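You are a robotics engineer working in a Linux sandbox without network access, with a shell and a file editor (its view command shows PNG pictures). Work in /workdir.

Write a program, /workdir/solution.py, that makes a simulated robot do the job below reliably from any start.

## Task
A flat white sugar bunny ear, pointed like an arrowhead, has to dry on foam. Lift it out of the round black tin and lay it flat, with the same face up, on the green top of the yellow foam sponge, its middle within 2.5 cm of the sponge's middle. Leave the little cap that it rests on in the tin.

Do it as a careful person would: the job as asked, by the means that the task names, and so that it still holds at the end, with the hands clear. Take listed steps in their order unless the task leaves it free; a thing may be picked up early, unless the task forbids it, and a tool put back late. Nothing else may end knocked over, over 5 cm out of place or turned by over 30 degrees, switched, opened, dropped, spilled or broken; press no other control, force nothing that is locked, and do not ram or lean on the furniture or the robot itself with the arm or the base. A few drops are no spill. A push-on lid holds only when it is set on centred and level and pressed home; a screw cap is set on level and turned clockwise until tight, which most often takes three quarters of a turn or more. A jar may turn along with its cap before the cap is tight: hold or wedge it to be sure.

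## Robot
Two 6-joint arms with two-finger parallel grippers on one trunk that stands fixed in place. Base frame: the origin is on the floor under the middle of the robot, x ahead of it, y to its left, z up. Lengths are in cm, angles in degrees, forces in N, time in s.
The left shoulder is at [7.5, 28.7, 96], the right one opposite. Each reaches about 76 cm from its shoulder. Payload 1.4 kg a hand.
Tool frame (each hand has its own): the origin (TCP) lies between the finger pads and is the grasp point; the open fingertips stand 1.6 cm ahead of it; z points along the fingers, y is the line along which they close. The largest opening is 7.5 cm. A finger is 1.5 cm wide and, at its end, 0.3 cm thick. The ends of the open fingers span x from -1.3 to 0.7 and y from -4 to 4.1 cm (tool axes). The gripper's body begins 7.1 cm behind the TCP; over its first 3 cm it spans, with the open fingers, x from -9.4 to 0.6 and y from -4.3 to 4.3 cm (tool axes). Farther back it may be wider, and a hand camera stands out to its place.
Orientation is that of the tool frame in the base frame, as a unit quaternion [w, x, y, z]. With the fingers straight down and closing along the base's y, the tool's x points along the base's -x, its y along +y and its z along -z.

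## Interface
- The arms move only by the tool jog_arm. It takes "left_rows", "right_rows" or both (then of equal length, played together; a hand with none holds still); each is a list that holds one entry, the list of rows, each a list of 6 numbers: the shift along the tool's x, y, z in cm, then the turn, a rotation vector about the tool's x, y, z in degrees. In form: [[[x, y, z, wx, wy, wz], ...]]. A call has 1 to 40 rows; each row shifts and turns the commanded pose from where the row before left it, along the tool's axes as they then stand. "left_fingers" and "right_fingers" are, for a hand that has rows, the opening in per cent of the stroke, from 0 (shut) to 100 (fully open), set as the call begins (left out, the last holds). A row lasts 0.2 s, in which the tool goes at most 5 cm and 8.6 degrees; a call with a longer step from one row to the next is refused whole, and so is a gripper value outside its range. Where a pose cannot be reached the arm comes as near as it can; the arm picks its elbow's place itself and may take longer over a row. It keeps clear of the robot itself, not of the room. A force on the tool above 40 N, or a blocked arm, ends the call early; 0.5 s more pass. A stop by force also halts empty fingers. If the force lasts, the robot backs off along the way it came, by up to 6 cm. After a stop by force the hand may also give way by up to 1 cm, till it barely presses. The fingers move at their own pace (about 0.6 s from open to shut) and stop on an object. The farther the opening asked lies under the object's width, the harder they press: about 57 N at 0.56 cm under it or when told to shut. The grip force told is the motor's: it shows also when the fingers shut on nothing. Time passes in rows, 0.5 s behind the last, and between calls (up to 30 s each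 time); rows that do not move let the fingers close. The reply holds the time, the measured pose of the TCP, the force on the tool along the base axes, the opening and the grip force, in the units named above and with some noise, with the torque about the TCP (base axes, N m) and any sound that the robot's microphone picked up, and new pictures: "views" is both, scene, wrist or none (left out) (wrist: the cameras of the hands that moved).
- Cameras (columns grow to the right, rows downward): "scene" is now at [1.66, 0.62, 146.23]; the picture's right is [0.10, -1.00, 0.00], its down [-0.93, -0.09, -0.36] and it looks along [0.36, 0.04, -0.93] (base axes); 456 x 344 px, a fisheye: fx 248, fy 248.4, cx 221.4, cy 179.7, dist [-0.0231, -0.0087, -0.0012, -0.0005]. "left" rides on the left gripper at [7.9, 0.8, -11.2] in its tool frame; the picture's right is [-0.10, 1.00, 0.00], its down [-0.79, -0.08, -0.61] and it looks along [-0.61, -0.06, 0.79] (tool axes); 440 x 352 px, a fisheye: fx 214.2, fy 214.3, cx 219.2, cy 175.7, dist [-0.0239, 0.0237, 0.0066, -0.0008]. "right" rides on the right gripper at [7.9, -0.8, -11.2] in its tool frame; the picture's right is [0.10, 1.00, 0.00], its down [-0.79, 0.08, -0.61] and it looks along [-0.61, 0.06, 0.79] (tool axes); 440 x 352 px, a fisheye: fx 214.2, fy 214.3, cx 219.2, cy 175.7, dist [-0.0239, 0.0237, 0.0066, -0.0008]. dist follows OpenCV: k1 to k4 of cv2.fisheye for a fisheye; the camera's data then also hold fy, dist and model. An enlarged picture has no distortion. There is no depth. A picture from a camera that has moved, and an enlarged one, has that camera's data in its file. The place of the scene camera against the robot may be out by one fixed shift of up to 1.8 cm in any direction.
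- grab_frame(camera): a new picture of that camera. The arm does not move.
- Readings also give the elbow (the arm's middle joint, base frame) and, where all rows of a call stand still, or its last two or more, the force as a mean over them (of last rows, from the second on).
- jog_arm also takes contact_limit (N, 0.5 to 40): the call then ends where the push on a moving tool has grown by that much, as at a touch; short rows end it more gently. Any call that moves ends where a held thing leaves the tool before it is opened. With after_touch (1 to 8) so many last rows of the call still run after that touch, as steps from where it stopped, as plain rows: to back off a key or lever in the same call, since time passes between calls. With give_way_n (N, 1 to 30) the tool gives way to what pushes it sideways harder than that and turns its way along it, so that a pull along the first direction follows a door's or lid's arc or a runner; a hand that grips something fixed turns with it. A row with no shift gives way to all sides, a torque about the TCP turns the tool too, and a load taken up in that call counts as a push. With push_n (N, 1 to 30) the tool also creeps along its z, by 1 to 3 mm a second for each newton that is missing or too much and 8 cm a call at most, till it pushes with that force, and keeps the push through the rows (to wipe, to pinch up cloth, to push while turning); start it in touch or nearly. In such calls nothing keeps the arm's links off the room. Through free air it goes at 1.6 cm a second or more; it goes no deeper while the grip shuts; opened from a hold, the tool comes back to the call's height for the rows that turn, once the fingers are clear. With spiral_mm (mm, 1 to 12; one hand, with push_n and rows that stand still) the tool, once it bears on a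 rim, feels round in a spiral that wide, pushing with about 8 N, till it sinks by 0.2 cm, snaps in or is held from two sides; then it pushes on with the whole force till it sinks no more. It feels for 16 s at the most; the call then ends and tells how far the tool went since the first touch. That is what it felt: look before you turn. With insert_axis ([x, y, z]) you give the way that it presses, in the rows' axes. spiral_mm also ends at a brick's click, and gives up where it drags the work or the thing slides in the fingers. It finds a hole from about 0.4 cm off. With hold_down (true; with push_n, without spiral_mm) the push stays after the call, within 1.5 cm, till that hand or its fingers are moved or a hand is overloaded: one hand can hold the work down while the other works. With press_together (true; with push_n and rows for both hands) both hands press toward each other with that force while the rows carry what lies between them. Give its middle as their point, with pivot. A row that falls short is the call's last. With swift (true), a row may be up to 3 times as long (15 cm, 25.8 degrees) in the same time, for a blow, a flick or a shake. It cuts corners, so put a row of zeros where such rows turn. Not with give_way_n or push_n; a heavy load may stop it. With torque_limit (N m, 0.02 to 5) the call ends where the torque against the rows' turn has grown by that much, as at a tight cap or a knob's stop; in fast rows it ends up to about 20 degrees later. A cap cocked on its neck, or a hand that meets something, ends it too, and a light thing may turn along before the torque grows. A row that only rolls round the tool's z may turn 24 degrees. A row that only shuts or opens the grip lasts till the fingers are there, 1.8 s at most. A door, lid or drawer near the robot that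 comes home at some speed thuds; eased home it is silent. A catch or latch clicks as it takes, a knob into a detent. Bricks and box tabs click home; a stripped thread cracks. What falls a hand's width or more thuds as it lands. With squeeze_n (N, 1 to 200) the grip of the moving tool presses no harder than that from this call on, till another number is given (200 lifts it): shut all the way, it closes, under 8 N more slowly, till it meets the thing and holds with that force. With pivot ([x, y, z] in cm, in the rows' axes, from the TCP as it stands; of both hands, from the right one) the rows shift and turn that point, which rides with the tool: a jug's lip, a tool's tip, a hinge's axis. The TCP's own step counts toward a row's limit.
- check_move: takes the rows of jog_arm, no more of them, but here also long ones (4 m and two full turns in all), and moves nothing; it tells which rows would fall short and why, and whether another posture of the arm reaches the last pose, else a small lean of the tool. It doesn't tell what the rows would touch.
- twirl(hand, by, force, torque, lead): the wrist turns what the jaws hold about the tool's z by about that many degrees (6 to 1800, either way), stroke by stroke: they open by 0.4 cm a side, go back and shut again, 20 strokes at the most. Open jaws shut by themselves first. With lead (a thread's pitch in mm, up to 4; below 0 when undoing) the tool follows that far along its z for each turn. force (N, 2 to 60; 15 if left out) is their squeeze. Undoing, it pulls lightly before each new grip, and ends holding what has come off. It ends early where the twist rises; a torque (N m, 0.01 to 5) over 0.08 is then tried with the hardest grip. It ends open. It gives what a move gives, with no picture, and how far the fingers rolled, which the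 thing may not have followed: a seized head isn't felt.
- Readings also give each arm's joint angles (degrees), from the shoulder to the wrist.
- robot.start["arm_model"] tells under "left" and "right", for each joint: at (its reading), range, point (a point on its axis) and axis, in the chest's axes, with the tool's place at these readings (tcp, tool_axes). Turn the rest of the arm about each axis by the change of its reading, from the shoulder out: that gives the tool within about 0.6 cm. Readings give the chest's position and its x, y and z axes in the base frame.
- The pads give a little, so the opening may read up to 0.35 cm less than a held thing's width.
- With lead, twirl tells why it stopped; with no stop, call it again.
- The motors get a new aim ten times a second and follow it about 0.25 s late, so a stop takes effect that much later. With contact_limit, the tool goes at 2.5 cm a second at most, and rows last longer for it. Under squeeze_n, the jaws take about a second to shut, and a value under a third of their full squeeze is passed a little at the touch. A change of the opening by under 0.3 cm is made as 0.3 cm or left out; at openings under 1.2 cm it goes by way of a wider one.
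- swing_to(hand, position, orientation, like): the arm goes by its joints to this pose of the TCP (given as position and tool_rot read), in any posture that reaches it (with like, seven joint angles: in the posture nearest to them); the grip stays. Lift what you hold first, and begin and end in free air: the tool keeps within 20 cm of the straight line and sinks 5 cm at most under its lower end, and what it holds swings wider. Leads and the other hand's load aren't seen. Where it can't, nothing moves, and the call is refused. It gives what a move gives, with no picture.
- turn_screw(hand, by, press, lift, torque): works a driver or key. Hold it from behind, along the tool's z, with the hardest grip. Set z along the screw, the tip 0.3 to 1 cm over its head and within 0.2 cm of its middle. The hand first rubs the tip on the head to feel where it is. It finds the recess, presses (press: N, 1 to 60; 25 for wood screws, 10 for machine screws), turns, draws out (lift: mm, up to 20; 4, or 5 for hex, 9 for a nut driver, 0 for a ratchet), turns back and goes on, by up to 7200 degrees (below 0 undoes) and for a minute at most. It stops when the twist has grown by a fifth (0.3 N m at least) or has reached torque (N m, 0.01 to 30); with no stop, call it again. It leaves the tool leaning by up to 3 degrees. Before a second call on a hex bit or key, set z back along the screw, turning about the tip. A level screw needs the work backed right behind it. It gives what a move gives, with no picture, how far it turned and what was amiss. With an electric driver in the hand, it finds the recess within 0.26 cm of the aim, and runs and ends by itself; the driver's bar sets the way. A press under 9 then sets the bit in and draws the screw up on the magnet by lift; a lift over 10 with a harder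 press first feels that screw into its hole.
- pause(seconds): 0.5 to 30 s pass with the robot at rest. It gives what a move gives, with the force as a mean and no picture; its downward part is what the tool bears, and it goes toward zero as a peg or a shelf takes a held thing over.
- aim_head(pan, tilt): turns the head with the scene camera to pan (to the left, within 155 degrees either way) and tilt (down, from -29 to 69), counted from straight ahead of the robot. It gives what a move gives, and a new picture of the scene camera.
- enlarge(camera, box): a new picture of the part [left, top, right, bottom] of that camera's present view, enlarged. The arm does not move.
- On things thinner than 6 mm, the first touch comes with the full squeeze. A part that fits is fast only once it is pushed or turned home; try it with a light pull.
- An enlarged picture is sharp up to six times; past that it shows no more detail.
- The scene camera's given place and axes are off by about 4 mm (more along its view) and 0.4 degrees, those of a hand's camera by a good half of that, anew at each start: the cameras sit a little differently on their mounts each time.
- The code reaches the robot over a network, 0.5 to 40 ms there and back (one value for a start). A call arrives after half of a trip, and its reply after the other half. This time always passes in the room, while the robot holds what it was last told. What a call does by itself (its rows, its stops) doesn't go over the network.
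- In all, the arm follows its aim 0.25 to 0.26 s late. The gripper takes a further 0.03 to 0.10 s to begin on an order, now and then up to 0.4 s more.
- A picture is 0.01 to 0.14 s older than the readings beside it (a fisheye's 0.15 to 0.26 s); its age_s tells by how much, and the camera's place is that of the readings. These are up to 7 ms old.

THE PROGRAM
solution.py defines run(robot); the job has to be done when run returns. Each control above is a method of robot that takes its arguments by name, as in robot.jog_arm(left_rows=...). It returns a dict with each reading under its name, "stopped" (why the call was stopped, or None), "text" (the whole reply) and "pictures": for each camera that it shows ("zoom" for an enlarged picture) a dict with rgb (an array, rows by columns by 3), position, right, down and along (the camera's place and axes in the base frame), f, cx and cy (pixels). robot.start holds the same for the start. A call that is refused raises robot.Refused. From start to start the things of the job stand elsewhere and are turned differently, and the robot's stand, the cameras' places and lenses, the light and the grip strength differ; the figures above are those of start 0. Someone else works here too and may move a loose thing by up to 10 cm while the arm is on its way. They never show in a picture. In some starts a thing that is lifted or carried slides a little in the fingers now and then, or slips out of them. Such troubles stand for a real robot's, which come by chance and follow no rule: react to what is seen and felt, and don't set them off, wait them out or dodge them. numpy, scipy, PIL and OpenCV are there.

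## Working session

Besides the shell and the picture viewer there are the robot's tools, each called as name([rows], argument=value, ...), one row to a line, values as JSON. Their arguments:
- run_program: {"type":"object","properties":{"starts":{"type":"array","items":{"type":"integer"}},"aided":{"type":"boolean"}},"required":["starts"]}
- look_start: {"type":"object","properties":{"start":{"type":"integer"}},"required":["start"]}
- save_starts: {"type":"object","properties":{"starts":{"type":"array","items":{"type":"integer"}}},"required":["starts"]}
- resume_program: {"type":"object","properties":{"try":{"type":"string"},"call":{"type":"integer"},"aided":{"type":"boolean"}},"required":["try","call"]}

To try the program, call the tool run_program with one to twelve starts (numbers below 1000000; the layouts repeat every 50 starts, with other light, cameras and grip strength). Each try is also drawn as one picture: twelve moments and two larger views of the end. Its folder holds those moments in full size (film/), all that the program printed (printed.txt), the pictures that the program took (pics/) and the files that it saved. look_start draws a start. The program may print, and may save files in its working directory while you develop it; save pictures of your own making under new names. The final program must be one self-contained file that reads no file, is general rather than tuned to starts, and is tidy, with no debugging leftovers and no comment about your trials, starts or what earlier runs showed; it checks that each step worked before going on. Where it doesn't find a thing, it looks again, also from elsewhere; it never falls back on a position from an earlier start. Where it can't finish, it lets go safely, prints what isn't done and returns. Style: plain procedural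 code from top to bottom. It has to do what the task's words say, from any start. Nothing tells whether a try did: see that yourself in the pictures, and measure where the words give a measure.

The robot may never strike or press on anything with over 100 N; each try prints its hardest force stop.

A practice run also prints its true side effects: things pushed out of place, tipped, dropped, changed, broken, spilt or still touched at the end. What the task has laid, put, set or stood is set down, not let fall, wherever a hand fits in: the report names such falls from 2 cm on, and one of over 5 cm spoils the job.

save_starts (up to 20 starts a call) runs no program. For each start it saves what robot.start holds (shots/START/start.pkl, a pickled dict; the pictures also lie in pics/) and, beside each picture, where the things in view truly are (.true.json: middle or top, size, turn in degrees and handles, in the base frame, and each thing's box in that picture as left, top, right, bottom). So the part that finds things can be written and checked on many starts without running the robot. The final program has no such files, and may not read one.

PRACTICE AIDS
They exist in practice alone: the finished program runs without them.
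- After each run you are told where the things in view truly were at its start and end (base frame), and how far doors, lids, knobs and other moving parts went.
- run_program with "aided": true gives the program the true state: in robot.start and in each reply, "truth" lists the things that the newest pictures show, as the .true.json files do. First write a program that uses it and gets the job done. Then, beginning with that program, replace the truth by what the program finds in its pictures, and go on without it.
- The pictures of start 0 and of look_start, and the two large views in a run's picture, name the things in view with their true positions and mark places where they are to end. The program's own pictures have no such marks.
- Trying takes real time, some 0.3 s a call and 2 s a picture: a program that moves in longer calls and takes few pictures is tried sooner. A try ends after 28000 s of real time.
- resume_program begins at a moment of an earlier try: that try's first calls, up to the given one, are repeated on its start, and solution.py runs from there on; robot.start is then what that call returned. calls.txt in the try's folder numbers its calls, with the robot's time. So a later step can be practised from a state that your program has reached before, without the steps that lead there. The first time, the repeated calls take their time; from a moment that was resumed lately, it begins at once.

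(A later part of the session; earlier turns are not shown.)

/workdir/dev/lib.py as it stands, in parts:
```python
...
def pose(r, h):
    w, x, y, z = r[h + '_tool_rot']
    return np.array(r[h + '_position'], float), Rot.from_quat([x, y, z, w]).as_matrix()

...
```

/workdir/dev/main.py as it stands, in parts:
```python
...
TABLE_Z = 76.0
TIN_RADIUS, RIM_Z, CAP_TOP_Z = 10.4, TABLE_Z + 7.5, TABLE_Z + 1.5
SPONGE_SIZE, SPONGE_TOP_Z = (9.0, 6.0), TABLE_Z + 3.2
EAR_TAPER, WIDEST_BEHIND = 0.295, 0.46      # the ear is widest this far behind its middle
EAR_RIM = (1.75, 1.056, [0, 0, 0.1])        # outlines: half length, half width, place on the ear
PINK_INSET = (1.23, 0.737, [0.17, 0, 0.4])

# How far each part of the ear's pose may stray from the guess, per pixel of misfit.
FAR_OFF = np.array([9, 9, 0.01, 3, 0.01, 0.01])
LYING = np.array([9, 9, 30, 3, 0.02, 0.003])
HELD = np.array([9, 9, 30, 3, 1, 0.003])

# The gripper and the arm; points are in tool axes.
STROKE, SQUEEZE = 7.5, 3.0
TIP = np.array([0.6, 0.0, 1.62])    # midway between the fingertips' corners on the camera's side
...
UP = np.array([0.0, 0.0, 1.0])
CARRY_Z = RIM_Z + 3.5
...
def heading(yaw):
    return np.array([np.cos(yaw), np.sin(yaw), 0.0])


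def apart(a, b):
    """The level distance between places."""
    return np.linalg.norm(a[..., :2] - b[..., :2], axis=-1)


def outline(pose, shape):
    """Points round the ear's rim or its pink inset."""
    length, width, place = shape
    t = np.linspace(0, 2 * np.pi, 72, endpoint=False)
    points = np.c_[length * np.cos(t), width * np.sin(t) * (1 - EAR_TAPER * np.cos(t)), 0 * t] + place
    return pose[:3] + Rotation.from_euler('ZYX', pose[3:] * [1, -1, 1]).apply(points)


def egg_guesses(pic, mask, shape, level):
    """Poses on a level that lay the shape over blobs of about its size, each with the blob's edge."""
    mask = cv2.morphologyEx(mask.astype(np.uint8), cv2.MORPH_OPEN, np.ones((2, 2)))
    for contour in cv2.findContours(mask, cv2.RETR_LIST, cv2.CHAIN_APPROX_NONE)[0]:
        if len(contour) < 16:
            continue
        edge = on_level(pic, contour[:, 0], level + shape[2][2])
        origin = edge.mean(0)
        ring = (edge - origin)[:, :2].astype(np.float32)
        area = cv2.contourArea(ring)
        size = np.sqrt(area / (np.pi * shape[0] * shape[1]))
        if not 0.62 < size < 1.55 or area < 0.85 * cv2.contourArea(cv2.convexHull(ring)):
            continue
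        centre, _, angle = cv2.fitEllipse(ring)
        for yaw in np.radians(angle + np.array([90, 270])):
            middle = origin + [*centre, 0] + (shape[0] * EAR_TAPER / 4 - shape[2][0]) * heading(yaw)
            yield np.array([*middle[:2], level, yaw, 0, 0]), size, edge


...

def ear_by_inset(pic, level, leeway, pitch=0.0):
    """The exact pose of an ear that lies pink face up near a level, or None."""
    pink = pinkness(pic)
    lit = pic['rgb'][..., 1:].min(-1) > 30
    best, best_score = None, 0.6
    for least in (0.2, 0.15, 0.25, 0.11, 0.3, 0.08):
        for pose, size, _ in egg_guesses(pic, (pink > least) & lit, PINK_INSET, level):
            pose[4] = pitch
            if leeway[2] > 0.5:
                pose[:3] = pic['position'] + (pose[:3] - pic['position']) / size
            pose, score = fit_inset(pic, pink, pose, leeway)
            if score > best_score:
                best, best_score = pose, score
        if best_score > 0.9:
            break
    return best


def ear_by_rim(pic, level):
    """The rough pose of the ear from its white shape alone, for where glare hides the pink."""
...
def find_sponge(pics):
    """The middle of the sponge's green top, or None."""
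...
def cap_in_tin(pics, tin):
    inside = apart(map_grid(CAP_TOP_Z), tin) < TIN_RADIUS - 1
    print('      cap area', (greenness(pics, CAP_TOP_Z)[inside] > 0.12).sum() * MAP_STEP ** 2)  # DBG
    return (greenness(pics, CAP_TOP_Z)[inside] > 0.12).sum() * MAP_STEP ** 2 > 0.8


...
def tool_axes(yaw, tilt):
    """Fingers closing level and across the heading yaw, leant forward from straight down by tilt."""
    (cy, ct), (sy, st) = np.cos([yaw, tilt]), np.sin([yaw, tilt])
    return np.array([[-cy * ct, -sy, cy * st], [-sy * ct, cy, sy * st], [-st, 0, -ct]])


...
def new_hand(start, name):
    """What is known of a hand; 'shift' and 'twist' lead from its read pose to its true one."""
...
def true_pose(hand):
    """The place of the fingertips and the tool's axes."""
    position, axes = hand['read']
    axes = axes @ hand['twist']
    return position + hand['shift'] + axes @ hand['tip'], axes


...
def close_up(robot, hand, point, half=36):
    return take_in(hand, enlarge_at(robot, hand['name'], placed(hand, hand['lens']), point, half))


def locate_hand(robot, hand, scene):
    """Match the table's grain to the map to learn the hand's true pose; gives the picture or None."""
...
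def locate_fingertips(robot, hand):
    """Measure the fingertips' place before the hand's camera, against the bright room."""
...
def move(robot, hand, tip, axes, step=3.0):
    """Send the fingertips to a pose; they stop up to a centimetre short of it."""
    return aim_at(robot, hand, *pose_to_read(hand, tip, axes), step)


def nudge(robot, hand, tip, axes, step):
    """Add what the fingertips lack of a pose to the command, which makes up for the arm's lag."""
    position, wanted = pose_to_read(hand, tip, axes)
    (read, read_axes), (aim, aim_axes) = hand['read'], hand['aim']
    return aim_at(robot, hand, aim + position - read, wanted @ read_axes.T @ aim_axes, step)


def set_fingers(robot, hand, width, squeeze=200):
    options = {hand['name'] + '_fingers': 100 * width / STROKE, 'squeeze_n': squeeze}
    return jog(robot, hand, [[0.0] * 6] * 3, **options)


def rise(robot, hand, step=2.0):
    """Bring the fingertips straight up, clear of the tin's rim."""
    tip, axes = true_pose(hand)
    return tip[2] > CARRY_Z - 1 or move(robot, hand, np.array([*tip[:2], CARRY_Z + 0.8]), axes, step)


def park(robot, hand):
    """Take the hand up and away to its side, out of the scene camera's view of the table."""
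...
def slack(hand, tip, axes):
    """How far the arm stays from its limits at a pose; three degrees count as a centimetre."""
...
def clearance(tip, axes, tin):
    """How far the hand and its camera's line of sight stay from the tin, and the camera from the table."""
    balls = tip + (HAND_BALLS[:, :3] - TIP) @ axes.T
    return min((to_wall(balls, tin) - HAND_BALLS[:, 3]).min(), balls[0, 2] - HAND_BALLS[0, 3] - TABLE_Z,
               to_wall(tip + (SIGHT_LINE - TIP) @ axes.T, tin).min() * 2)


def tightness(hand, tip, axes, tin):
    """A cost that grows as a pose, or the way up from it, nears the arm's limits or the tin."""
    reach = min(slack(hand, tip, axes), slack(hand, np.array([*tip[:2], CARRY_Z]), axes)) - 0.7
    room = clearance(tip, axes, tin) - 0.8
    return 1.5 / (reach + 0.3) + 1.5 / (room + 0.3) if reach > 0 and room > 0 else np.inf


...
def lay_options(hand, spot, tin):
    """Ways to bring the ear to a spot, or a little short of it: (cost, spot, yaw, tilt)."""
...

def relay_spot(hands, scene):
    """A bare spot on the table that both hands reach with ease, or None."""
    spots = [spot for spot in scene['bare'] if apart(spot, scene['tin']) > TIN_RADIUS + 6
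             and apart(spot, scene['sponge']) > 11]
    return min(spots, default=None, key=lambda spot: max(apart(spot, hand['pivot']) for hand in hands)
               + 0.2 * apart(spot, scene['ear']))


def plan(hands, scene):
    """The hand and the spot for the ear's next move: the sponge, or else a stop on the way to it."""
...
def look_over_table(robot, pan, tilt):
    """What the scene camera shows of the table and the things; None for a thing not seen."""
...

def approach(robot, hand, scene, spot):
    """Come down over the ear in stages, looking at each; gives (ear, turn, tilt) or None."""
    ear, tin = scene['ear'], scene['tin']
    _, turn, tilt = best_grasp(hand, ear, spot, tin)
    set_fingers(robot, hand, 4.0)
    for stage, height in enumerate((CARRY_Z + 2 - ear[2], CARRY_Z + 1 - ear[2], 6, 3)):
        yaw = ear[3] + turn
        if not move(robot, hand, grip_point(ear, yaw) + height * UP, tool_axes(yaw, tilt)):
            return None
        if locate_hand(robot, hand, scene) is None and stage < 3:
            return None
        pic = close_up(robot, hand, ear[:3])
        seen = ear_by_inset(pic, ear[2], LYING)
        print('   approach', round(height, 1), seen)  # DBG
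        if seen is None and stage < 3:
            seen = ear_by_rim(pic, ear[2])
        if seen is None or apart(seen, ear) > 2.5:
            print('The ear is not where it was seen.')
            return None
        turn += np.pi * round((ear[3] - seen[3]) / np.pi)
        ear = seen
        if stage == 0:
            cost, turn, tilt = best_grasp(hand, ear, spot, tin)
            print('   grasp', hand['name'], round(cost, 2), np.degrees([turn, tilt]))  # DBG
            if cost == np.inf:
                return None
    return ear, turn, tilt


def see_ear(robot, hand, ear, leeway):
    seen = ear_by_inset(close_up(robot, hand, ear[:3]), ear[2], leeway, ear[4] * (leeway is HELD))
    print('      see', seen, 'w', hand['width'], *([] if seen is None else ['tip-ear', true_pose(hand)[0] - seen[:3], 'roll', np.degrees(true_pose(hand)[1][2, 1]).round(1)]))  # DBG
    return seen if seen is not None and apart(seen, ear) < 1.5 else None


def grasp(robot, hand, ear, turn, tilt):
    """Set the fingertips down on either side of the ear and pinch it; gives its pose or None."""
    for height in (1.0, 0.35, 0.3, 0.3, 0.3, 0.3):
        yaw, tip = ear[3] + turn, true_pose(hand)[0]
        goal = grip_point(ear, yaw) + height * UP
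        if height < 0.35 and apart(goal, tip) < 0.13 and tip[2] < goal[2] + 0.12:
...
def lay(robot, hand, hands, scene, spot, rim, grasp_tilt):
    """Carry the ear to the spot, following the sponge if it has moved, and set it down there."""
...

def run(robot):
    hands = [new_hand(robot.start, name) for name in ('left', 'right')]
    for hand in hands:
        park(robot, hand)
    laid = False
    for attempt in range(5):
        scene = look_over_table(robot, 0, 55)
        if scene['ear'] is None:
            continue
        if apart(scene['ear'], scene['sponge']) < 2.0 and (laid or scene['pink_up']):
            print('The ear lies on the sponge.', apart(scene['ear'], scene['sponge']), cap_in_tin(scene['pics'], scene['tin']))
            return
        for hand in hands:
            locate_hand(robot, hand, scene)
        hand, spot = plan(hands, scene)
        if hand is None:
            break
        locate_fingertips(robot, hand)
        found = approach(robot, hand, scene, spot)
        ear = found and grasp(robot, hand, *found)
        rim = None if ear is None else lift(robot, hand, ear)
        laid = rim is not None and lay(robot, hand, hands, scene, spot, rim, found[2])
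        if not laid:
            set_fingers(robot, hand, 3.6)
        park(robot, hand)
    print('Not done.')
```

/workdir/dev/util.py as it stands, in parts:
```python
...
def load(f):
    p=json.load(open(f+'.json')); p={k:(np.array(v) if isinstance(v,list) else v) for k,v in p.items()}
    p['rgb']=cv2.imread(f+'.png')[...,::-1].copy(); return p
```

```bash
cd /workdir; diff dev/main.py solution.py | head -120; cat dev/t_plan.py; ls dev runs; cat dev/mont.py; cat dev/util.py
```

```text
734a735,736
> 
> import sys
735a738,746
>     out = []
>     real = print
>     globals()['print'] = lambda *a: out.append(' '.join(str(x) for x in a))
>     try:
>         trial(robot, real)
>     finally:
>         open('log.txt', 'w').write('\n'.join(out))
> 
> def trial(robot, say):
739,745c750,788
<     laid = False
<     for attempt in range(5):
<         scene = look_over_table(robot, 0, 55)
<         if scene['ear'] is None:
<             continue
<         if apart(scene['ear'], scene['sponge']) < 2.0 and (laid or scene['pink_up']):
<             print('The ear lies on the sponge.', apart(scene['ear'], scene['sponge']), cap_in_tin(scene['pics'], scene['tin']))
---
>     scene = look_over_table(robot, 0, 55)
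>     hand = hands[1]
>     locate_hand(robot, hand, scene)
>     locate_fingertips(robot, hand)
>     ear = scene['ear']
>     L = np.array([9, 9, 30, 3, 0.005, 0.01])
>     tilt = np.radians(22)
>     set_fingers(robot, hand, 4.6)
>     def gp(ear): return ear[:3] - 0.5 * heading(ear[3] + np.pi / 2)
>     ear[3] = 0
>     for h in (11, 6, 3):
>         ax = tool_axes(ear[3] + np.pi / 2, tilt)
>         goal = gp(ear) + [-0.3 * (h - 3), 0, h]
>         ok = move(robot, hand, goal, ax)
>         locate_hand(robot, hand, scene)
>         pic = close_up(robot, hand, ear[:3])
>         e = ear_by_inset(pic, ear[2], L)
>         say('h', h, ok, 'slack', round(slack(hand, goal, ax), 1), e)
>         ear = ear if e is None else e
>     def see(tag, ear, L=L):
>         e = ear_by_inset(close_up(robot, hand, ear[:3]), ear[2], L)
>         tip, ax = true_pose(hand)
>         say(tag, 'w', hand['width'], 'tip', tip, *(['none'] if e is None else ['in tool', in_tool(hand, e[:3]), np.degrees(e[3:]).round(0) % 360]))
>         return ear if e is None else e
>     for h in (1.0, 0.2, -0.7):
>         nudge(robot, hand, gp(ear) + h * UP, tool_axes(ear[3] + np.pi / 2, tilt), 0.5)
>         ear = see(f'down {h}', ear)
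>     set_fingers(robot, hand, 0, 4)
>     ear = see('shut', ear)
>     m = in_tool(hand, ear[:3])
>     tip0, ax = true_pose(hand)
>     def held():
>         tip, ax = true_pose(hand)
>         return np.r_[tip + ax @ m, ear[3:]]
>     H = np.array([9, 9, 30, 3, 0.005, 1])
>     for d in ([0, 0, 3.2], [-2, 0, 11], [-6, 14, 11], [-6, 0, 11], [-6, 14, 11], [-2, 0, 11], [0, 0, 3]):
>         ok = move(robot, hand, tip0 + d, ax, 1.5)
>         see(f'go {d} {ok} t', held(), H)
>         if not holding(hand):
747,760d789
<         for hand in hands:
<             locate_hand(robot, hand, scene)
<         hand, spot = plan(hands, scene)
<         if hand is None:
<             break
<         locate_fingertips(robot, hand)
<         found = approach(robot, hand, scene, spot)
<         ear = found and grasp(robot, hand, *found)
<         rim = None if ear is None else lift(robot, hand, ear)
<         laid = rim is not None and lay(robot, hand, hands, scene, spot, rim, found[2])
<         if not laid:
<             set_fingers(robot, hand, 3.6)
<         park(robot, hand)
<     print('Not done.')
import sys, pickle, time, glob; sys.path.insert(0,'dev')
from main import *
L=pickle.load(open('dev/layouts.pkl','rb'))
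start=pickle.load(open('shots/0/start.pkl','rb'))
hands=[new_hand(start,n) for n in ('left','right')]
for s in range(30):
    tin=np.array([*L[s][0][:2],RIM_Z]); sp=np.array([*L[s][1][:2],SPONGE_TOP_Z]); ear=np.array([*tin[:2],CAP_TOP_Z,0,0,0])
    t=time.time(); o=[]
    for h in hands:
        c,turn,tilt=best_grasp(h,ear,sp,tin)
        if c<np.inf:
            _,(c2,place,yaw,t2)=best_lay(lay_options(h,sp,tin),tilt)
            o.append(f"{h['name']} cost {c:.1f} turn {np.degrees(turn):.0f} tilt {np.degrees(tilt):.0f}->{np.degrees(t2):.0f} yaw {np.degrees(yaw):.0f} short {apart(place,sp):.1f}")
        else: o.append('-')
    print(s,' | '.join(o),round(time.time()-t,1))
dev:
a.png
b.png
core.py
core_old.py
layouts.pkl
lib.py
loc.py
m0.png
m12.png
m24.png
main.py
mont.py
ov.py
shape.py
shape2.py
t_plan.py
t_scene.py
t_shape.py
t_tip.py
t_top.py
util.py

runs:
002_start1
004_start0
005_start0
006_start0
007_start0
007_start1
007_start3
008_start0
008_start1
008_start3
009_start1
009_start10
009_start11
009_start12
009_start2
009_start22
009_start4
009_start5
009_start6
009_start7
009_start8
009_start9
010_start7
011_start0
011_start2
011_start3
011_start7
012_start0
012_start1
012_start10
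012_start11
012_start12
012_start13
012_start2
012_start3
012_start7
012_start9
import sys, cv2, numpy as np
out=sys.argv[1]; cols=int(sys.argv[2]); sc=float(sys.argv[3]); fs=sys.argv[4:]
ims=[cv2.imread(f) for f in fs]
H=max(i.shape[0] for i in ims); W=max(i.shape[1] for i in ims)
T=[]
for f,i in zip(fs,ims):
    t=np.zeros((H,W,3),np.uint8); t[:i.shape[0],:i.shape[1]]=i
    t=cv2.resize(t,None,fx=sc,fy=sc,interpolation=cv2.INTER_CUBIC if sc>1 else cv2.INTER_AREA)
    p=f.split('/')
    cv2.putText(t,(p[1] if len(p)>2 else '')+' '+p[-1][:-4],(3,14),0,0.45,(0,255,255),1)
    T.append(t)
while len(T)%cols: T.append(T[0]*0)
cv2.imwrite(out,np.vstack([np.hstack(T[i:i+cols]) for i in range(0,len(T),cols)]))
import json, cv2, numpy as np
def load(f):
    p=json.load(open(f+'.json')); p={k:(np.array(v) if isinstance(v,list) else v) for k,v in p.items()}
    p['rgb']=cv2.imread(f+'.png')[...,::-1].copy(); return p
```

```bash
cd /workdir; cat > dev/t_len.py <<'E'
import sys, pickle; sys.path.insert(0,'dev')
from main import *
L=pickle.load(open('dev/layouts.pkl','rb'))
start=pickle.load(open('shots/0/start.pkl','rb'))
hands=[new_hand(start,n) for n in ('left','right')]
for s in range(30):
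    tin=np.array([*L[s][0][:2],RIM_Z]); sp=np.array([*L[s][1][:2],SPONGE_TOP_Z]); ear=np.array([*tin[:2],CAP_TOP_Z,0,0,0])
    o=[]
    for h in hands:
        yaw=-h['side']*np.pi/2
        r=[]
        for tilt in (10,22):
            ax=tool_axes(yaw,np.radians(tilt)); tip=ear[:3]-0.45*heading(yaw)-0.55*UP
            r.append('%.1f/%.1f c%.1f'%(slack(h,tip,ax),slack(h,np.array([*tip[:2],CARRY_Z]),ax),clearance(tip,ax,tin)))
        lays=lay_options(h,sp,tin)
        mt=min([np.degrees(l[3]) for l in lays],default=99)
        o.append(h['name'][0]+' '+' '.join(r)+' mintilt %.0f'%mt)
    print(s,tin[:2].round(0),sp[:2].round(0),' | '.join(o))
E
python dev/t_len.py; ls runs/011_start3; cat runs/011_start3/*.txt | tail -30
```

```text
0 [ 51. -15.] [49. 18.] l -10.4/-12.4 c2.0 -6.6/-8.6 c1.9 mintilt 7 | r 5.6/3.0 c2.0 7.2/4.5 c1.9 mintilt 40
1 [ 46. -14.] [48. 19.] l -6.4/-8.5 c2.0 -2.4/-4.6 c1.9 mintilt 7 | r 10.0/7.1 c2.0 11.8/8.8 c1.9 mintilt 40
2 [39. -7.] [41. 20.] l 3.8/1.3 c2.0 7.8/5.2 c1.9 mintilt 7 | r 13.0/10.0 c2.0 16.0/12.8 c1.9 mintilt 30
3 [ 51. -17.] [51.  3.] l -11.8/-13.7 c2.0 -7.9/-9.9 c1.9 mintilt 15 | r 6.2/3.6 c2.0 7.5/4.8 c1.9 mintilt 20
4 [ 56. -17.] [58.  0.] l -15.3/-17.1 c2.0 -11.6/-13.5 c1.9 mintilt 30 | r 1.4/-1.4 c2.0 2.6/0.2 c1.9 mintilt 30
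5 [ 56. -12.] [50. 23.] l -11.7/-13.6 c2.0 -8.2/-10.2 c1.9 mintilt 7 | r 0.4/-1.9 c2.0 2.1/-0.3 c1.9 mintilt 50
6 [ 56. -14.] [57. 14.] l -13.4/-15.2 c2.0 -9.8/-11.7 c1.9 mintilt 15 | r 0.6/-1.7 c2.0 2.1/-0.4 c1.9 mintilt 45
7 [ 51. -13.] [60. 20.] l -9.0/-11.0 c2.0 -5.3/-7.3 c1.9 mintilt 18 | r 4.9/2.4 c2.0 6.7/4.1 c1.9 mintilt 60
8 [51. -2.] [54. 23.] l -2.4/-4.6 c2.0 0.7/-1.6 c1.9 mintilt 7 | r 0.4/-2.0 c2.0 3.1/0.7 c1.9 mintilt 55
9 [46. -7.] [46. 27.] l -1.7/-3.9 c2.0 2.0/-0.4 c1.9 mintilt 7 | r 6.5/3.9 c2.0 9.1/6.3 c1.9 mintilt 50
10 [ 51. -12.] [48. 11.] l -8.4/-10.4 c2.0 -4.8/-6.8 c1.9 mintilt 7 | r 4.6/2.1 c2.0 6.5/3.9 c1.9 mintilt 28
11 [42. -7.] [51. 25.] l 1.6/-0.8 c2.0 5.5/3.0 c1.9 mintilt 7 | r 10.4/7.6 c2.0 13.2/10.2 c1.9 mintilt 53
12 [ 50. -12.] [52. 22.] l -7.9/-10.0 c2.0 -4.2/-6.3 c1.9 mintilt 7 | r 5.1/2.6 c2.0 7.0/4.4 c1.9 mintilt 50
13 [ 51. -12.] [54.  4.] l -8.7/-10.7 c2.0 -5.0/-7.1 c1.9 mintilt 18 | r 4.8/2.2 c2.0 6.6/4.0 c1.9 mintilt 28
14 [51. -8.] [52. 20.] l -5.5/-7.6 c2.0 -2.0/-4.2 c1.9 mintilt 7 | r 2.8/0.4 c2.0 5.1/2.6 c1.9 mintilt 48
15 [ 51. -24.] [55.  3.] l -16.8/-18.5 c2.0 -12.6/-14.4 c1.9 mintilt 22 | r 7.6/4.9 c2.0 8.1/5.4 c1.9 mintilt 28
16 [ 46. -16.] [38.  2.] l -7.6/-9.6 c2.0 -3.5/-5.6 c1.9 mintilt 7 | r 10.5/7.6 c2.0 12.1/9.2 c1.9 mintilt 7
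17 [45. -7.] [50. 28.] l -0.8/-3.1 c2.0 2.9/0.5 c1.9 mintilt 7 | r 7.6/4.9 c2.0 10.2/7.4 c1.9 mintilt 60
18 [ 49. -12.] [43. 19.] l -7.0/-9.1 c2.0 -3.2/-5.4 c1.9 mintilt 7 | r 6.3/3.7 c2.0 8.3/5.5 c1.9 mintilt 32
19 [ 51. -15.] [48. 22.] l -10.2/-12.1 c2.0 -6.4/-8.4 c1.9 mintilt 7 | r 5.5/2.9 c2.0 7.1/4.4 c1.9 mintilt 42
20 [ 56. -17.] [55. 15.] l -15.6/-17.4 c2.0 -11.9/-13.7 c1.9 mintilt 10 | r 1.5/-1.5 c2.0 2.7/0.2 c1.9 mintilt 42
21 [ 48. -17.] [48. 10.] l -10.0/-11.9 c2.0 -5.9/-8.0 c1.9 mintilt 7 | r 8.9/6.1 c2.0 10.2/7.4 c1.9 mintilt 25
22 [ 51. -14.] [49. 15.] l -9.8/-11.8 c2.0 -6.0/-8.1 c1.9 mintilt 7 | r 5.3/2.8 c2.0 7.0/4.3 c1.9 mintilt 35
23 [51. -4.] [58. 12.] l -3.3/-5.5 c2.0 -0.1/-2.4 c1.9 mintilt 20 | r 1.2/-1.2 c2.0 3.8/1.3 c1.9 mintilt 60
24 [51. -7.] [52. 13.] l -5.2/-7.3 c2.0 -1.8/-4.0 c1.9 mintilt 7 | r 2.6/0.2 c2.0 4.9/2.4 c1.9 mintilt 38
25 [ 40. -12.] [36.  9.] l -0.9/-3.2 c2.0 3.3/0.9 c1.9 mintilt 7 | r 14.4/10.5 c2.0 16.8/12.8 c1.9 mintilt 7
26 [56. -9.] [61. 10.] l -10.1/-12.0 c2.0 -6.8/-8.8 c1.9 mintilt 25 | r -1.2/-3.5 c2.0 0.8/-1.5 c1.9 mintilt 48
27 [49. -7.] [50. 10.] l -3.9/-6.0 c2.0 -0.4/-2.7 c1.9 mintilt 7 | r 4.0/1.4 c2.0 6.4/3.8 c1.9 mintilt 30
28 [ 51. -24.] [57.  6.] l -16.7/-18.4 c2.0 -12.5/-14.3 c1.9 mintilt 22 | r 7.6/4.9 c2.0 8.1/5.4 c1.9 mintilt 35
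29 [ 43. -12.] [41. 11.] l -2.8/-5.0 c2.0 1.2/-1.1 c1.9 mintilt 7 | r 11.8/8.9 c2.0 14.0/10.9 c1.9 mintilt 18
calls.txt
film
film.png
pics
printed.txt
solution.py
   grasp right 12.69 [195.  30.]
      located right 110 [ 1.18 -1.13 -0.1 ] [-1.33  0.64  0.82] tip [ 57.04 -13.75  88.78]
   approach 10.5 None
      rim [ 56.75 -14.01  77.5    3.43   0.     0.  ] 0.015
      located right 34 [ 1.16 -1.03 -0.12] [-1.31  0.52  0.75] tip [ 57.02 -13.73  84.34]
   approach 6 None
      rim [ 56.55 -14.11  77.5    3.34   0.     0.  ] 0.056
      NOT located 12
   approach 3 None
The ear is not where it was seen.
      tin score 0.49 0.19
      rim [ 56.34 -13.71  77.5    3.36   0.     0.  ] 0.061
   scene tin [ 52.04 -17.96  83.5 ] sponge [52.5  1.6 79.2] ear [ 56.34 -13.71  77.5    3.36   0.     0.  ] False
      located left 159 [ 1.63 -1.55 -0.36] [ 1.56 -0.17 -2.06] tip [28.69 44.56 99.76]
      located right 79 [ 1.25 -0.31  0.12] [-1.85 -1.08  1.07] tip [ 27.15 -45.29 100.06]
   plan [52.5  1.6 79.2] [ inf 13.6]
      located right 125 [ 1.21 -1.11 -0.08] [-1.34  0.59  0.82] tip [ 56.37 -14.52  89.18]
   approach 11.5 None
      rim [ 56.75 -13.95  77.5    3.42   0.     0.  ] 0.016
   grasp right 12.8 [195.  30.]
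      located right 114 [ 1.17 -1.09 -0.08] [-1.25  0.55  0.81] tip [ 57.11 -13.81  88.85]
   approach 10.5 None
      rim [ 56.74 -13.95  77.5    3.42   0.     0.  ] 0.015
      located right 32 [ 1.16 -1.11 -0.13] [-1.21  0.54  0.8 ] tip [ 57.27 -13.74  84.37]
   approach 6 None
      rim [ 56.52 -14.11  77.5    3.31   0.     0.  ] 0.067
      NOT located 19
   approach 3 None
The ear is not where it was seen.
Not done.
```

```bash
cd /workdir; cp dev/main.py dev/main_v1.py; python - <<'E'
import re
s=open('dev/main.py').read()
s=s.replace('''EAR_TAPER, WIDEST_BEHIND = 0.295, 0.46      # the ear is widest this far behind its middle
EAR_RIM = (1.75, 1.056, [0, 0, 0.1])        # outlines: half length, half width, place on the ear
PINK_INSET = (1.23, 0.737, [0.17, 0, 0.4])
''','''EAR_TAPER = 0.295
EAR_RIM = (1.75, 1.056, 0.15)       # outlines: half length, half width, height above the underside
PINK_INSET = (1.23, 0.737, 0.4)
''')
s=s.replace('''TIN_RADIUS, RIM_Z, CAP_TOP_Z = 10.4, TABLE_Z + 7.5, TABLE_Z + 1.5''','''TIN_RADIUS, RIM_Z, TIN_FLOOR_Z, CAP_TOP_Z = 10.4, TABLE_Z + 7.5, TABLE_Z + 0.4, TABLE_Z + 1.5''')
s=s.replace('''LYING = np.array([9, 9, 30, 3, 0.02, 0.003])
HELD = np.array([9, 9, 30, 3, 1, 0.003])
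''','''LYING = np.array([9, 9, 30, 3, 0.008, 0.008])
''')
s=s.replace('''    length, width, place = shape
    t = np.linspace(0, 2 * np.pi, 72, endpoint=False)
    points = np.c_[length * np.cos(t), width * np.sin(t) * (1 - EAR_TAPER * np.cos(t)), 0 * t] + place
''','''    length, width, height = shape
    t = np.linspace(0, 2 * np.pi, 72, endpoint=False)
    points = np.c_[length * np.cos(t), width * np.sin(t) * (1 - EAR_TAPER * np.cos(t)), 0 * t + height]
''')
s=s.replace("level + shape[2][2])","level + shape[2])")
s=s.replace("(shape[0] * EAR_TAPER / 4 - shape[2][0]) * heading(yaw)","shape[0] * EAR_TAPER / 4 * heading(yaw)")
s=s.replace("def ear_by_inset(pic, level, leeway, pitch=0.0):","def ear_by_inset(pic, level, leeway):").replace("            pose[4] = pitch\n","")
a=s.index('def tightness('); b=s.index('def relay_spot(')
s=s[:a]+'''def bearing(hand, point):
    return np.arctan2(*(point - hand['pivot'])[1::-1])


def above(hand, tip, axes, z):
    """The place at the level z on the way up from tip, drawn in where the arm's reach is short."""
    top = np.array([*tip[:2], z])
    return top - heading(bearing(hand, tip)) * np.clip(2.5 - slack(hand, top, axes), 0, 0.35 * abs(z - tip[2]))


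def tightness(hand, tip, axes, tin):
    """A cost that grows as a pose, or the way up from it, nears the arm's limits or the tin."""
    reach = slack(hand, tip, axes) - 0.7
    room = clearance(tip, axes, tin) - 0.8 if reach > 0 else 0
    if room > 0:
        top = above(hand, tip, axes, CARRY_Z)
        reach = min(reach, slack(hand, top, axes) - 0.7)
        room = min(room, clearance((tip + top) / 2, axes, tin) - 0.8)
    return 1.5 / (reach + 0.3) + 1.5 / (room + 0.3) if reach > 0 and room > 0 else np.inf


def on_cap(ear):
    return abs(ear[2] - CAP_TOP_Z) < 0.55


def grip(ear, yaw):
    """Where the fingertips' corners go for a pinch with the hand at yaw, and the width they meet."""
    rim = outline(ear, EAR_RIM)
    across = rim @ heading(yaw + np.pi / 2)
    touch = rim[[across.argmin(), across.argmax()]]
    depth, behind = (0.55, 0.45) if on_cap(ear) else (0, 0.15)
    behind = max(behind, 0.15 + np.ptp(touch @ heading(yaw)) / 2)
    return np.array([*touch.mean(0)[:2], ear[2] - depth]) - behind * heading(yaw), np.ptp(across)


def grasp_options(hand, ear, tin):
    """Ways to take the ear: (cost, turn of the hand from the ear's yaw, tilt).

    The cap is wider than the ear but shorter, so on the cap the ear is taken by its two ends."""
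    square, best_tilt = (90, 20) if on_cap(ear) else (0, 10)
    options = []
    for skew in (0, -8, 8, -16, 16, -24, 24):
        for turn in np.radians([square + skew, square + skew + 180]):
            yaw = ear[3] + turn
            tip = grip(ear, yaw)[0]
            for tilt in np.arange(7.5, 46, 2.5):
                cost = tightness(hand, tip, tool_axes(yaw, np.radians(tilt)), tin)
                if cost < np.inf:
                    options.append((cost + ((tilt - best_tilt) / 12) ** 2 + abs(skew) / 8, turn, np.radians(tilt)))
    return options


def lay_options(hand, spot, tin):
    """Ways to bring the ear to a spot, or a little short of it: (cost, spot, yaw, tilt)."""
    toward = bearing(hand, spot)
    options = []
    for short in (0, 0.6, 1.2):
        place = spot - short * heading(toward)
        for swing in range(-60, 61, 12):
            for tilt in np.radians(np.arange(8, 63, 3)):
                yaw = toward + np.radians(swing)
                cost = tightness(hand, place - 0.5 * heading(yaw), tool_axes(yaw, tilt), tin)
                if cost < np.inf:
                    options.append((cost + (swing / 40) ** 2 + 2 * short ** 2, place, yaw, tilt))
    return options


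def best_lay(lays, grasp_tilt):
    """The cheapest way to lay an ear that was taken at grasp_tilt, and its cost; tipping it costs."""
    costs = [lay[0] + (np.degrees(lay[3] - grasp_tilt) / 14) ** 2
             if abs(lay[3] - grasp_tilt) < np.radians(43) else np.inf for lay in lays]
    return (min(costs), lays[np.argmin(costs)]) if costs else (np.inf, None)


def best_grasp(hand, ear, spot, tin):
    """The cheapest grasp from which this hand can go on to the spot: (cost, turn, tilt)."""
    grasps, lays = grasp_options(hand, ear, tin), lay_options(hand, spot, tin)
    onward = {tilt: best_lay(lays, tilt)[0] for tilt in {grasp[2] for grasp in grasps}}
    return min([(cost + onward[tilt], turn, tilt) for cost, turn, tilt in grasps], default=(np.inf, 0, 0))


'''+s[b:]
open('dev/main.py','w').write(s)
E
python dev/t_plan.py
```

```text
0 - | right cost 4.4 turn 90 tilt 22->41 yaw 48 short 0.0 0.2
1 - | right cost 4.3 turn 90 tilt 22->41 yaw 50 short 0.0 0.2
2 left cost 1.4 turn 270 tilt 20->20 yaw -17 short 0.0 | right cost 2.8 turn 90 tilt 20->32 yaw 55 short 0.0 0.3
3 - | right cost 2.3 turn 90 tilt 20->23 yaw 36 short 0.0 0.2
4 - | right cost 4.1 turn 90 tilt 20->32 yaw 30 short 0.0 0.2
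5 - | right cost 7.9 turn 90 tilt 22->50 yaw 50 short 0.0 0.2
6 - | right cost 6.7 turn 90 tilt 22->47 yaw 41 short 0.0 0.2
7 - | right cost 15.0 turn 90 tilt 22->59 yaw 43 short 1.2 0.1
8 left cost 4.0 turn 278 tilt 22->23 yaw -8 short 0.0 | right cost 10.2 turn 90 tilt 22->56 yaw 48 short 0.0 0.2
9 left cost 2.4 turn 270 tilt 22->23 yaw -4 short 0.0 | right cost 8.0 turn 90 tilt 22->53 yaw 55 short 0.0 0.3
10 - | right cost 2.7 turn 90 tilt 20->29 yaw 44 short 0.0 0.2
11 left cost 1.8 turn 270 tilt 18->17 yaw -7 short 0.0 | right cost 9.2 turn 90 tilt 22->56 yaw 51 short 0.0 0.3
12 - | right cost 7.9 turn 90 tilt 22->53 yaw 49 short 0.0 0.2
13 - | right cost 3.6 turn 90 tilt 20->26 yaw 35 short 0.0 0.2
14 - | right cost 7.1 turn 90 tilt 22->50 yaw 47 short 0.0 0.2
15 - | right cost 2.5 turn 90 tilt 20->29 yaw 34 short 0.0 0.2
16 - | right cost 1.5 turn 90 tilt 18->17 yaw 45 short 0.0 0.3
17 left cost 1.9 turn 270 tilt 20->20 yaw -3 short 0.0 | right cost 12.8 turn 90 tilt 22->59 yaw 53 short 0.6 0.3
18 - | right cost 3.2 turn 90 tilt 20->35 yaw 53 short 0.0 0.3
19 - | right cost 5.7 turn 90 tilt 22->44 yaw 51 short 0.0 0.2
20 - | right cost 5.7 turn 90 tilt 22->44 yaw 43 short 0.0 0.2
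21 - | right cost 2.4 turn 90 tilt 20->26 yaw 43 short 0.0 0.2
22 - | right cost 3.4 turn 90 tilt 20->35 yaw 46 short 0.0 0.3
23 left cost 6.3 turn 286 tilt 22->29 yaw -19 short 0.0 | right cost 11.0 turn 90 tilt 22->50 yaw 15 short 0.0 0.2
24 - | right cost 4.7 turn 90 tilt 20->38 yaw 31 short 0.0 0.2
25 left cost 1.9 turn 270 tilt 20->20 yaw -35 short 0.0 | right cost 1.5 turn 90 tilt 18->20 yaw 53 short 0.0 0.4
26 - | right cost 9.3 turn 82 tilt 22->50 yaw 24 short 0.0 0.2
27 left cost 6.8 turn 294 tilt 22->23 yaw -24 short 0.0 | right cost 3.6 turn 90 tilt 20->29 yaw 43 short 0.0 0.3
28 - | right cost 3.4 turn 90 tilt 20->35 yaw 35 short 0.0 0.2
29 left cost 3.1 turn 270 tilt 22->23 yaw -29 short 0.0 | right cost 1.8 turn 90 tilt 20->26 yaw 50 short 0.0 0.4
```

```bash
cd /workdir; python - <<'E'
s=open('dev/main.py').read()
a=s.index('def approach(')
s=s[:a]+'''def approach(robot, hand, scene, spot):
    """Come down over the ear in stages, looking at each; gives (ear, turn, tilt) or None."""
    ear, tin = scene['ear'], scene['tin']
    _, turn, tilt = best_grasp(hand, ear, spot, tin)
    for stage, z in enumerate((CARRY_Z + 2, CARRY_Z + 1, ear[2] + 6, ear[2] + 3)):
        axes = tool_axes(ear[3] + turn, tilt)
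        tip, width = grip(ear, ear[3] + turn)
        if not move(robot, hand, above(hand, tip, axes, z), axes):
            return None
        if stage == 1:
            set_fingers(robot, hand, width + 1.3)
        if locate_hand(robot, hand, scene) is None and stage < 2:
            return None
        pic = close_up(robot, hand, ear[:3])
        seen = ear_by_inset(pic, ear[2], LYING)
        print('   approach', round(z, 1), seen)  # DBG
        if seen is None and stage < 3:
            seen = ear_by_rim(pic, ear[2])
        if seen is None or apart(seen, ear) > 2.5:
            print('The ear is not where it was seen.')
            return None
        turn += np.pi * round((ear[3] - seen[3]) / np.pi)
        ear = seen
        if stage == 0:
            cost, turn, tilt = best_grasp(hand, ear, spot, tin)
            print('   grasp', hand['name'], round(cost, 2), np.degrees([turn, tilt]))  # DBG
            if cost == np.inf:
                return None
    return ear, turn, tilt


def see_ear(robot, hand, ear):
    seen = ear_by_inset(close_up(robot, hand, ear[:3]), ear[2], LYING)
    print('      see', seen, 'w', hand['width'], *([] if seen is None else ['tip-ear', true_pose(hand)[0] - seen[:3], 'roll', np.degrees(true_pose(hand)[1][2, 1]).round(1)]))  # DBG
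    return seen if seen is not None and apart(seen, ear) < 1.5 else None


def grasp(robot, hand, ear, turn, tilt):
    """Lower the fingertips on either side of the ear and pinch it; gives its pose or None."""
    for height in (1.5, 1.1, 1.1, 1.1, 0.5, -0.1, -0.1, -0.1):
        yaw, tip = ear[3] + turn, true_pose(hand)[0]
        goal, width = grip(ear, yaw)
        if height == 1.1 and apart(goal, tip) < 0.2:
            continue
        if height < 0 and tip[2] < goal[2] + 0.12:
            break
        goal[2] = min(goal[2] + height, tip[2])
        if not nudge(robot, hand, goal, tool_axes(yaw, tilt), 0.5):
            return None
        ear = see_ear(robot, hand, ear)
        if ear is None:
            return None
    set_fingers(robot, hand, 0, SQUEEZE)
    ear = see_ear(robot, hand, ear)
    if abs(hand['width'] - width) > 0.35:
        print('The fingers did not close on the ear alone.')
        return None
    return ear


def holding(hand):
    return hand['width'] > 1.2


def lift(robot, hand, ear):
    """Raise the ear out of the tin; gives its rim about the fingertips in tool axes, or None."""
    tip, axes = true_pose(hand)
    rim = (outline(ear, (*EAR_RIM[:2], 0)) - tip) @ axes
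    nudge(robot, hand, above(hand, tip, axes, tip[2] + 3.2), axes, 0.7)
    print('   lifted', hand['width'])  # DBG
    if holding(hand):
        move(robot, hand, above(hand, tip, axes, CARRY_Z), axes, 1.5)
    print('   risen', hand['width'], true_pose(hand)[0])  # DBG
    return rim if holding(hand) and true_pose(hand)[0][2] > RIM_Z + 1.5 else None


def lay(robot, hand, hands, scene, spot, rim, grasp_tilt):
    """Carry the ear to the spot, following the sponge if it has moved, and set it down there."""
    for _ in range(4):
        cost, way = best_lay(lay_options(hand, spot, scene['tin']), grasp_tilt)
        if cost == np.inf:
            return False
        _, place, yaw, tilt = way
        print('   lay', round(cost, 2), place, np.degrees([yaw, tilt]))  # DBG
        axes = tool_axes(yaw, tilt)
        about = rim @ axes.T
        goal = place - [*about.mean(0)[:2], min(about[:, 2].min(), 0)]
        for z in (CARRY_Z, goal[2] + 2.5):
            move(robot, hand, above(hand, goal, axes, z), axes, 2.0)
            if not holding(hand):
                return False
            pic = locate_hand(robot, hand, scene)
            sponge = find_sponge([pic]) if pic is not None and spot[2] == SPONGE_TOP_Z else None
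            print('      sponge', sponge, 'w', hand['width'])  # DBG
            if sponge is not None and apart(sponge, spot) > 0.8:
                scene['sponge'] = spot = sponge
                rise(robot, hand)
                break
        else:
            break
    for height in (0.8, -0.1, -0.1, -0.1):
        nudge(robot, hand, goal + height * UP, axes, 0.5)
        print('      down', true_pose(hand)[0] - goal, hand['width'])  # DBG
        if true_pose(hand)[0][2] < goal[2] + 0.1:
            break
    close_up(robot, hand, true_pose(hand)[0])  # DBG
    if not holding(hand):
        return False
    set_fingers(robot, hand, hand['width'] + 1.6)
    see_ear(robot, hand, np.r_[place, 0, 0, 0])  # DBG
    return True


def run(robot):
    hands = [new_hand(robot.start, name) for name in ('left', 'right')]
    for hand in hands:
        park(robot, hand)
    laid = False
    for attempt in range(2):
        scene = look_over_table(robot, 0, 55)
        if scene['ear'] is None:
            break
        if apart(scene['ear'], scene['sponge']) < 2.0 and (laid or scene['pink_up']):
            print('The ear lies on the sponge.', apart(scene['ear'], scene['sponge']), cap_in_tin(scene['pics'], scene['tin']))
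            return
        if attempt == 1: break
        for hand in hands:
            locate_hand(robot, hand, scene)
        hand, spot = plan(hands, scene)
        if hand is None:
            break
        locate_fingertips(robot, hand)
        found = approach(robot, hand, scene, spot)
        ear = found and grasp(robot, hand, *found)
        rim = None if ear is None else lift(robot, hand, ear)
        laid = rim is not None and lay(robot, hand, hands, scene, spot, rim, found[2])
        if not laid:
            set_fingers(robot, hand, 4.6)
        park(robot, hand)
    print('Not done.')
'''
s=s.replace("STROKE, SQUEEZE = 7.5, 3.0","STROKE, SQUEEZE = 7.5, 4.0")
open('dev/main.py','w').write(s)
E
cat > dev/mk.py <<'E'
"""solution.py = dev/main.py with its prints sent to log.txt (keeps the tool's reply short)."""
import sys
s=open(sys.argv[1] if len(sys.argv)>1 else 'dev/main.py').read()
s=s.replace('def run(robot):','def job(robot):')
s+='''

def run(robot):
    import builtins, traceback
    out = []
    def log(*a):
        line = ' '.join(str(x) for x in a)
        out.append(line)
        if line[:1].isupper():
            builtins.print(line[:150])
    globals()['print'] = log
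    try:
        job(robot)
    except Exception:
        log('Crash', traceback.format_exc()[-140:])
        out.append(traceback.format_exc())
    open('log.txt', 'w').write('\\n'.join(out) + '\\n')
'''
open('solution.py','w').write(s)
E
python dev/mk.py; ls runs/012_start0
```

```text
calls.txt
film
film.png
log.txt
pics
printed.txt
solution.py
```

run_program(starts=[0,1,4,7,8,26], aided=true)

```text
start 0: the program ran to its end; ended at 55 s after 50 calls; force stops 0; side effects: none; picture: runs/013_start0/film.png
truly, at the start (base frame, cm): sugar bunny ear middle [51.0, -15.0, 77.7], turned 0.0 degrees; sponge middle [48.7, 18.1, 77.6]; cake tin middle [51.0, -15.0, 79.7], turned -90.0 degrees
truly, at the end (base frame, cm): sugar bunny ear middle [48.8, 18.2, 79.4], turned -31.0 degrees; sponge middle [48.7, 18.1, 77.6]; cake tin middle [51.0, -15.0, 79.7], turned -90.0 degrees
truly, parts that move: golden syrup bottle flip lid turns from 0 (shut) to 150 (open) degrees: -0 at the start, -0 to -0 on the way, -0 at the end
The right hand stopped early: out of reach
The ear lies on the sponge. 0.40373947927198856 True

start 1: the program ran to its end; ended at 58 s after 54 calls; force stops 0; side effects: none; picture: runs/013_start1/film.png
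truly, at the start (base frame, cm): sugar bunny ear middle [46.0, -14.2, 77.7], turned 0.0 degrees; sponge middle [47.8, 19.2, 77.6]; cake tin middle [46.0, -14.2, 79.7], turned -90.0 degrees; lid middle [46.0, -14.2, 76.9], turned -90.0 degrees; tub lid middle [66.5, 9.3, 76.4], turned -90.0 degrees; ramekin middle [62.5, -11.7, 78.3], turned -90.0 degrees
truly, at the end (base frame, cm): sugar bunny ear middle [47.1, 18.6, 79.4], turned -38.0 degrees; sponge middle [47.7, 19.1, 77.6]
truly, parts that move: golden syrup bottle flip lid turns from 0 (shut) to 150 (open) degrees: -0 at the start, -0 to -0 on the way, -0 at the end
The right hand stopped early: out of reach
The right hand stopped early: out of reach
The right hand stopped early: out of reach
The right hand stopped early: out of reach
The right hand stopped early: out of reach
The right hand stopped early: out of reach
The right hand stopped early: out of reach
The right hand stopped early: out of reach
The ear lies on the sponge. 0.808059401961768 True

start 4: the program ran to its end; ended at 58 s after 53 calls; force stops 0; side effects: none; picture: runs/013_start4/film.png
truly, at the start (base frame, cm): sugar bunny ear middle [56.0, -16.9, 77.7], turned 0.0 degrees; sponge middle [58.5, 0.0, 77.6]; cake tin middle [56.0, -16.9, 79.7], turned -90.0 degrees
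truly, at the end (base frame, cm): sugar bunny ear middle [58.5, -0.1, 79.4], turned -56.0 degrees; sponge middle [58.5, 0.0, 77.6]
truly, parts that move: golden syrup bottle flip lid turns from 0 (shut) to 150 (open) degrees: -0 at the start, -0 to -0 on the way, -0 at the end
The right hand stopped early: out of reach
The right hand stopped early: out of reach
The right hand stopped early: out of reach
The ear lies on the sponge. 0.25904532716997947 True

start 7: the program ran to its end; ended at 56 s after 52 calls; force stops 0; side effects: none; picture: runs/013_start7/film.png
truly, at the start (base frame, cm): sugar bunny ear middle [51.0, -12.9, 77.7], turned 0.0 degrees; sponge middle [59.5, 20.4, 77.6]; cake tin middle [51.0, -12.9, 79.7], turned -90.0 degrees; lid middle [51.0, -12.9, 76.9], turned -90.0 degrees
truly, at the end (base frame, cm): sugar bunny ear middle [42.0, 2.5, 76.2], turned -60.0 degrees; sponge middle [59.5, 20.4, 77.6]
truly, parts that move: golden syrup bottle flip lid turns from 0 (shut) to 150 (open) degrees: -0 at the start, -0 to -0 on the way, -0 at the end
Not done.

start 8: the program ran to its end; ended at 57 s after 54 calls; force stops 0; side effects: none; picture: runs/013_start8/film.png
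truly, at the start (base frame, cm): sugar bunny ear middle [51.0, -2.5, 77.7], turned 0.0 degrees; sponge middle [53.5, 23.0, 77.6]; cake tin middle [51.0, -2.5, 79.7], turned -90.0 degrees
truly, at the end (base frame, cm): sugar bunny ear middle [53.2, 22.9, 79.4], turned 74.0 degrees; sponge middle [53.5, 23.0, 77.6]
truly, parts that move: golden syrup bottle flip lid turns from 0 (shut) to 150 (open) degrees: -0 at the start, -0 to -0 on the way, -0 at the end
The ear lies on the sponge. 0.17867851149029548 True

start 26: the program ran to its end; ended at 32 s after 27 calls; force stops 0; side effects: none; picture: runs/013_start26/film.png
truly, at the start (base frame, cm): sugar bunny ear middle [56.0, -8.8, 77.7], turned 0.0 degrees; sponge middle [60.7, 9.9, 77.6]; cake tin middle [56.0, -8.8, 79.7], turned -90.0 degrees
truly, at the end (base frame, cm): sponge middle [60.7, 9.9, 77.6]
truly, parts that move: golden syrup bottle flip lid turns from 0 (shut) to 150 (open) degrees: -0 at the start, -0 to -0 on the way, -0 at the end
The right hand stopped early: out of reach
The right hand stopped early: out of reach
Not done.
```

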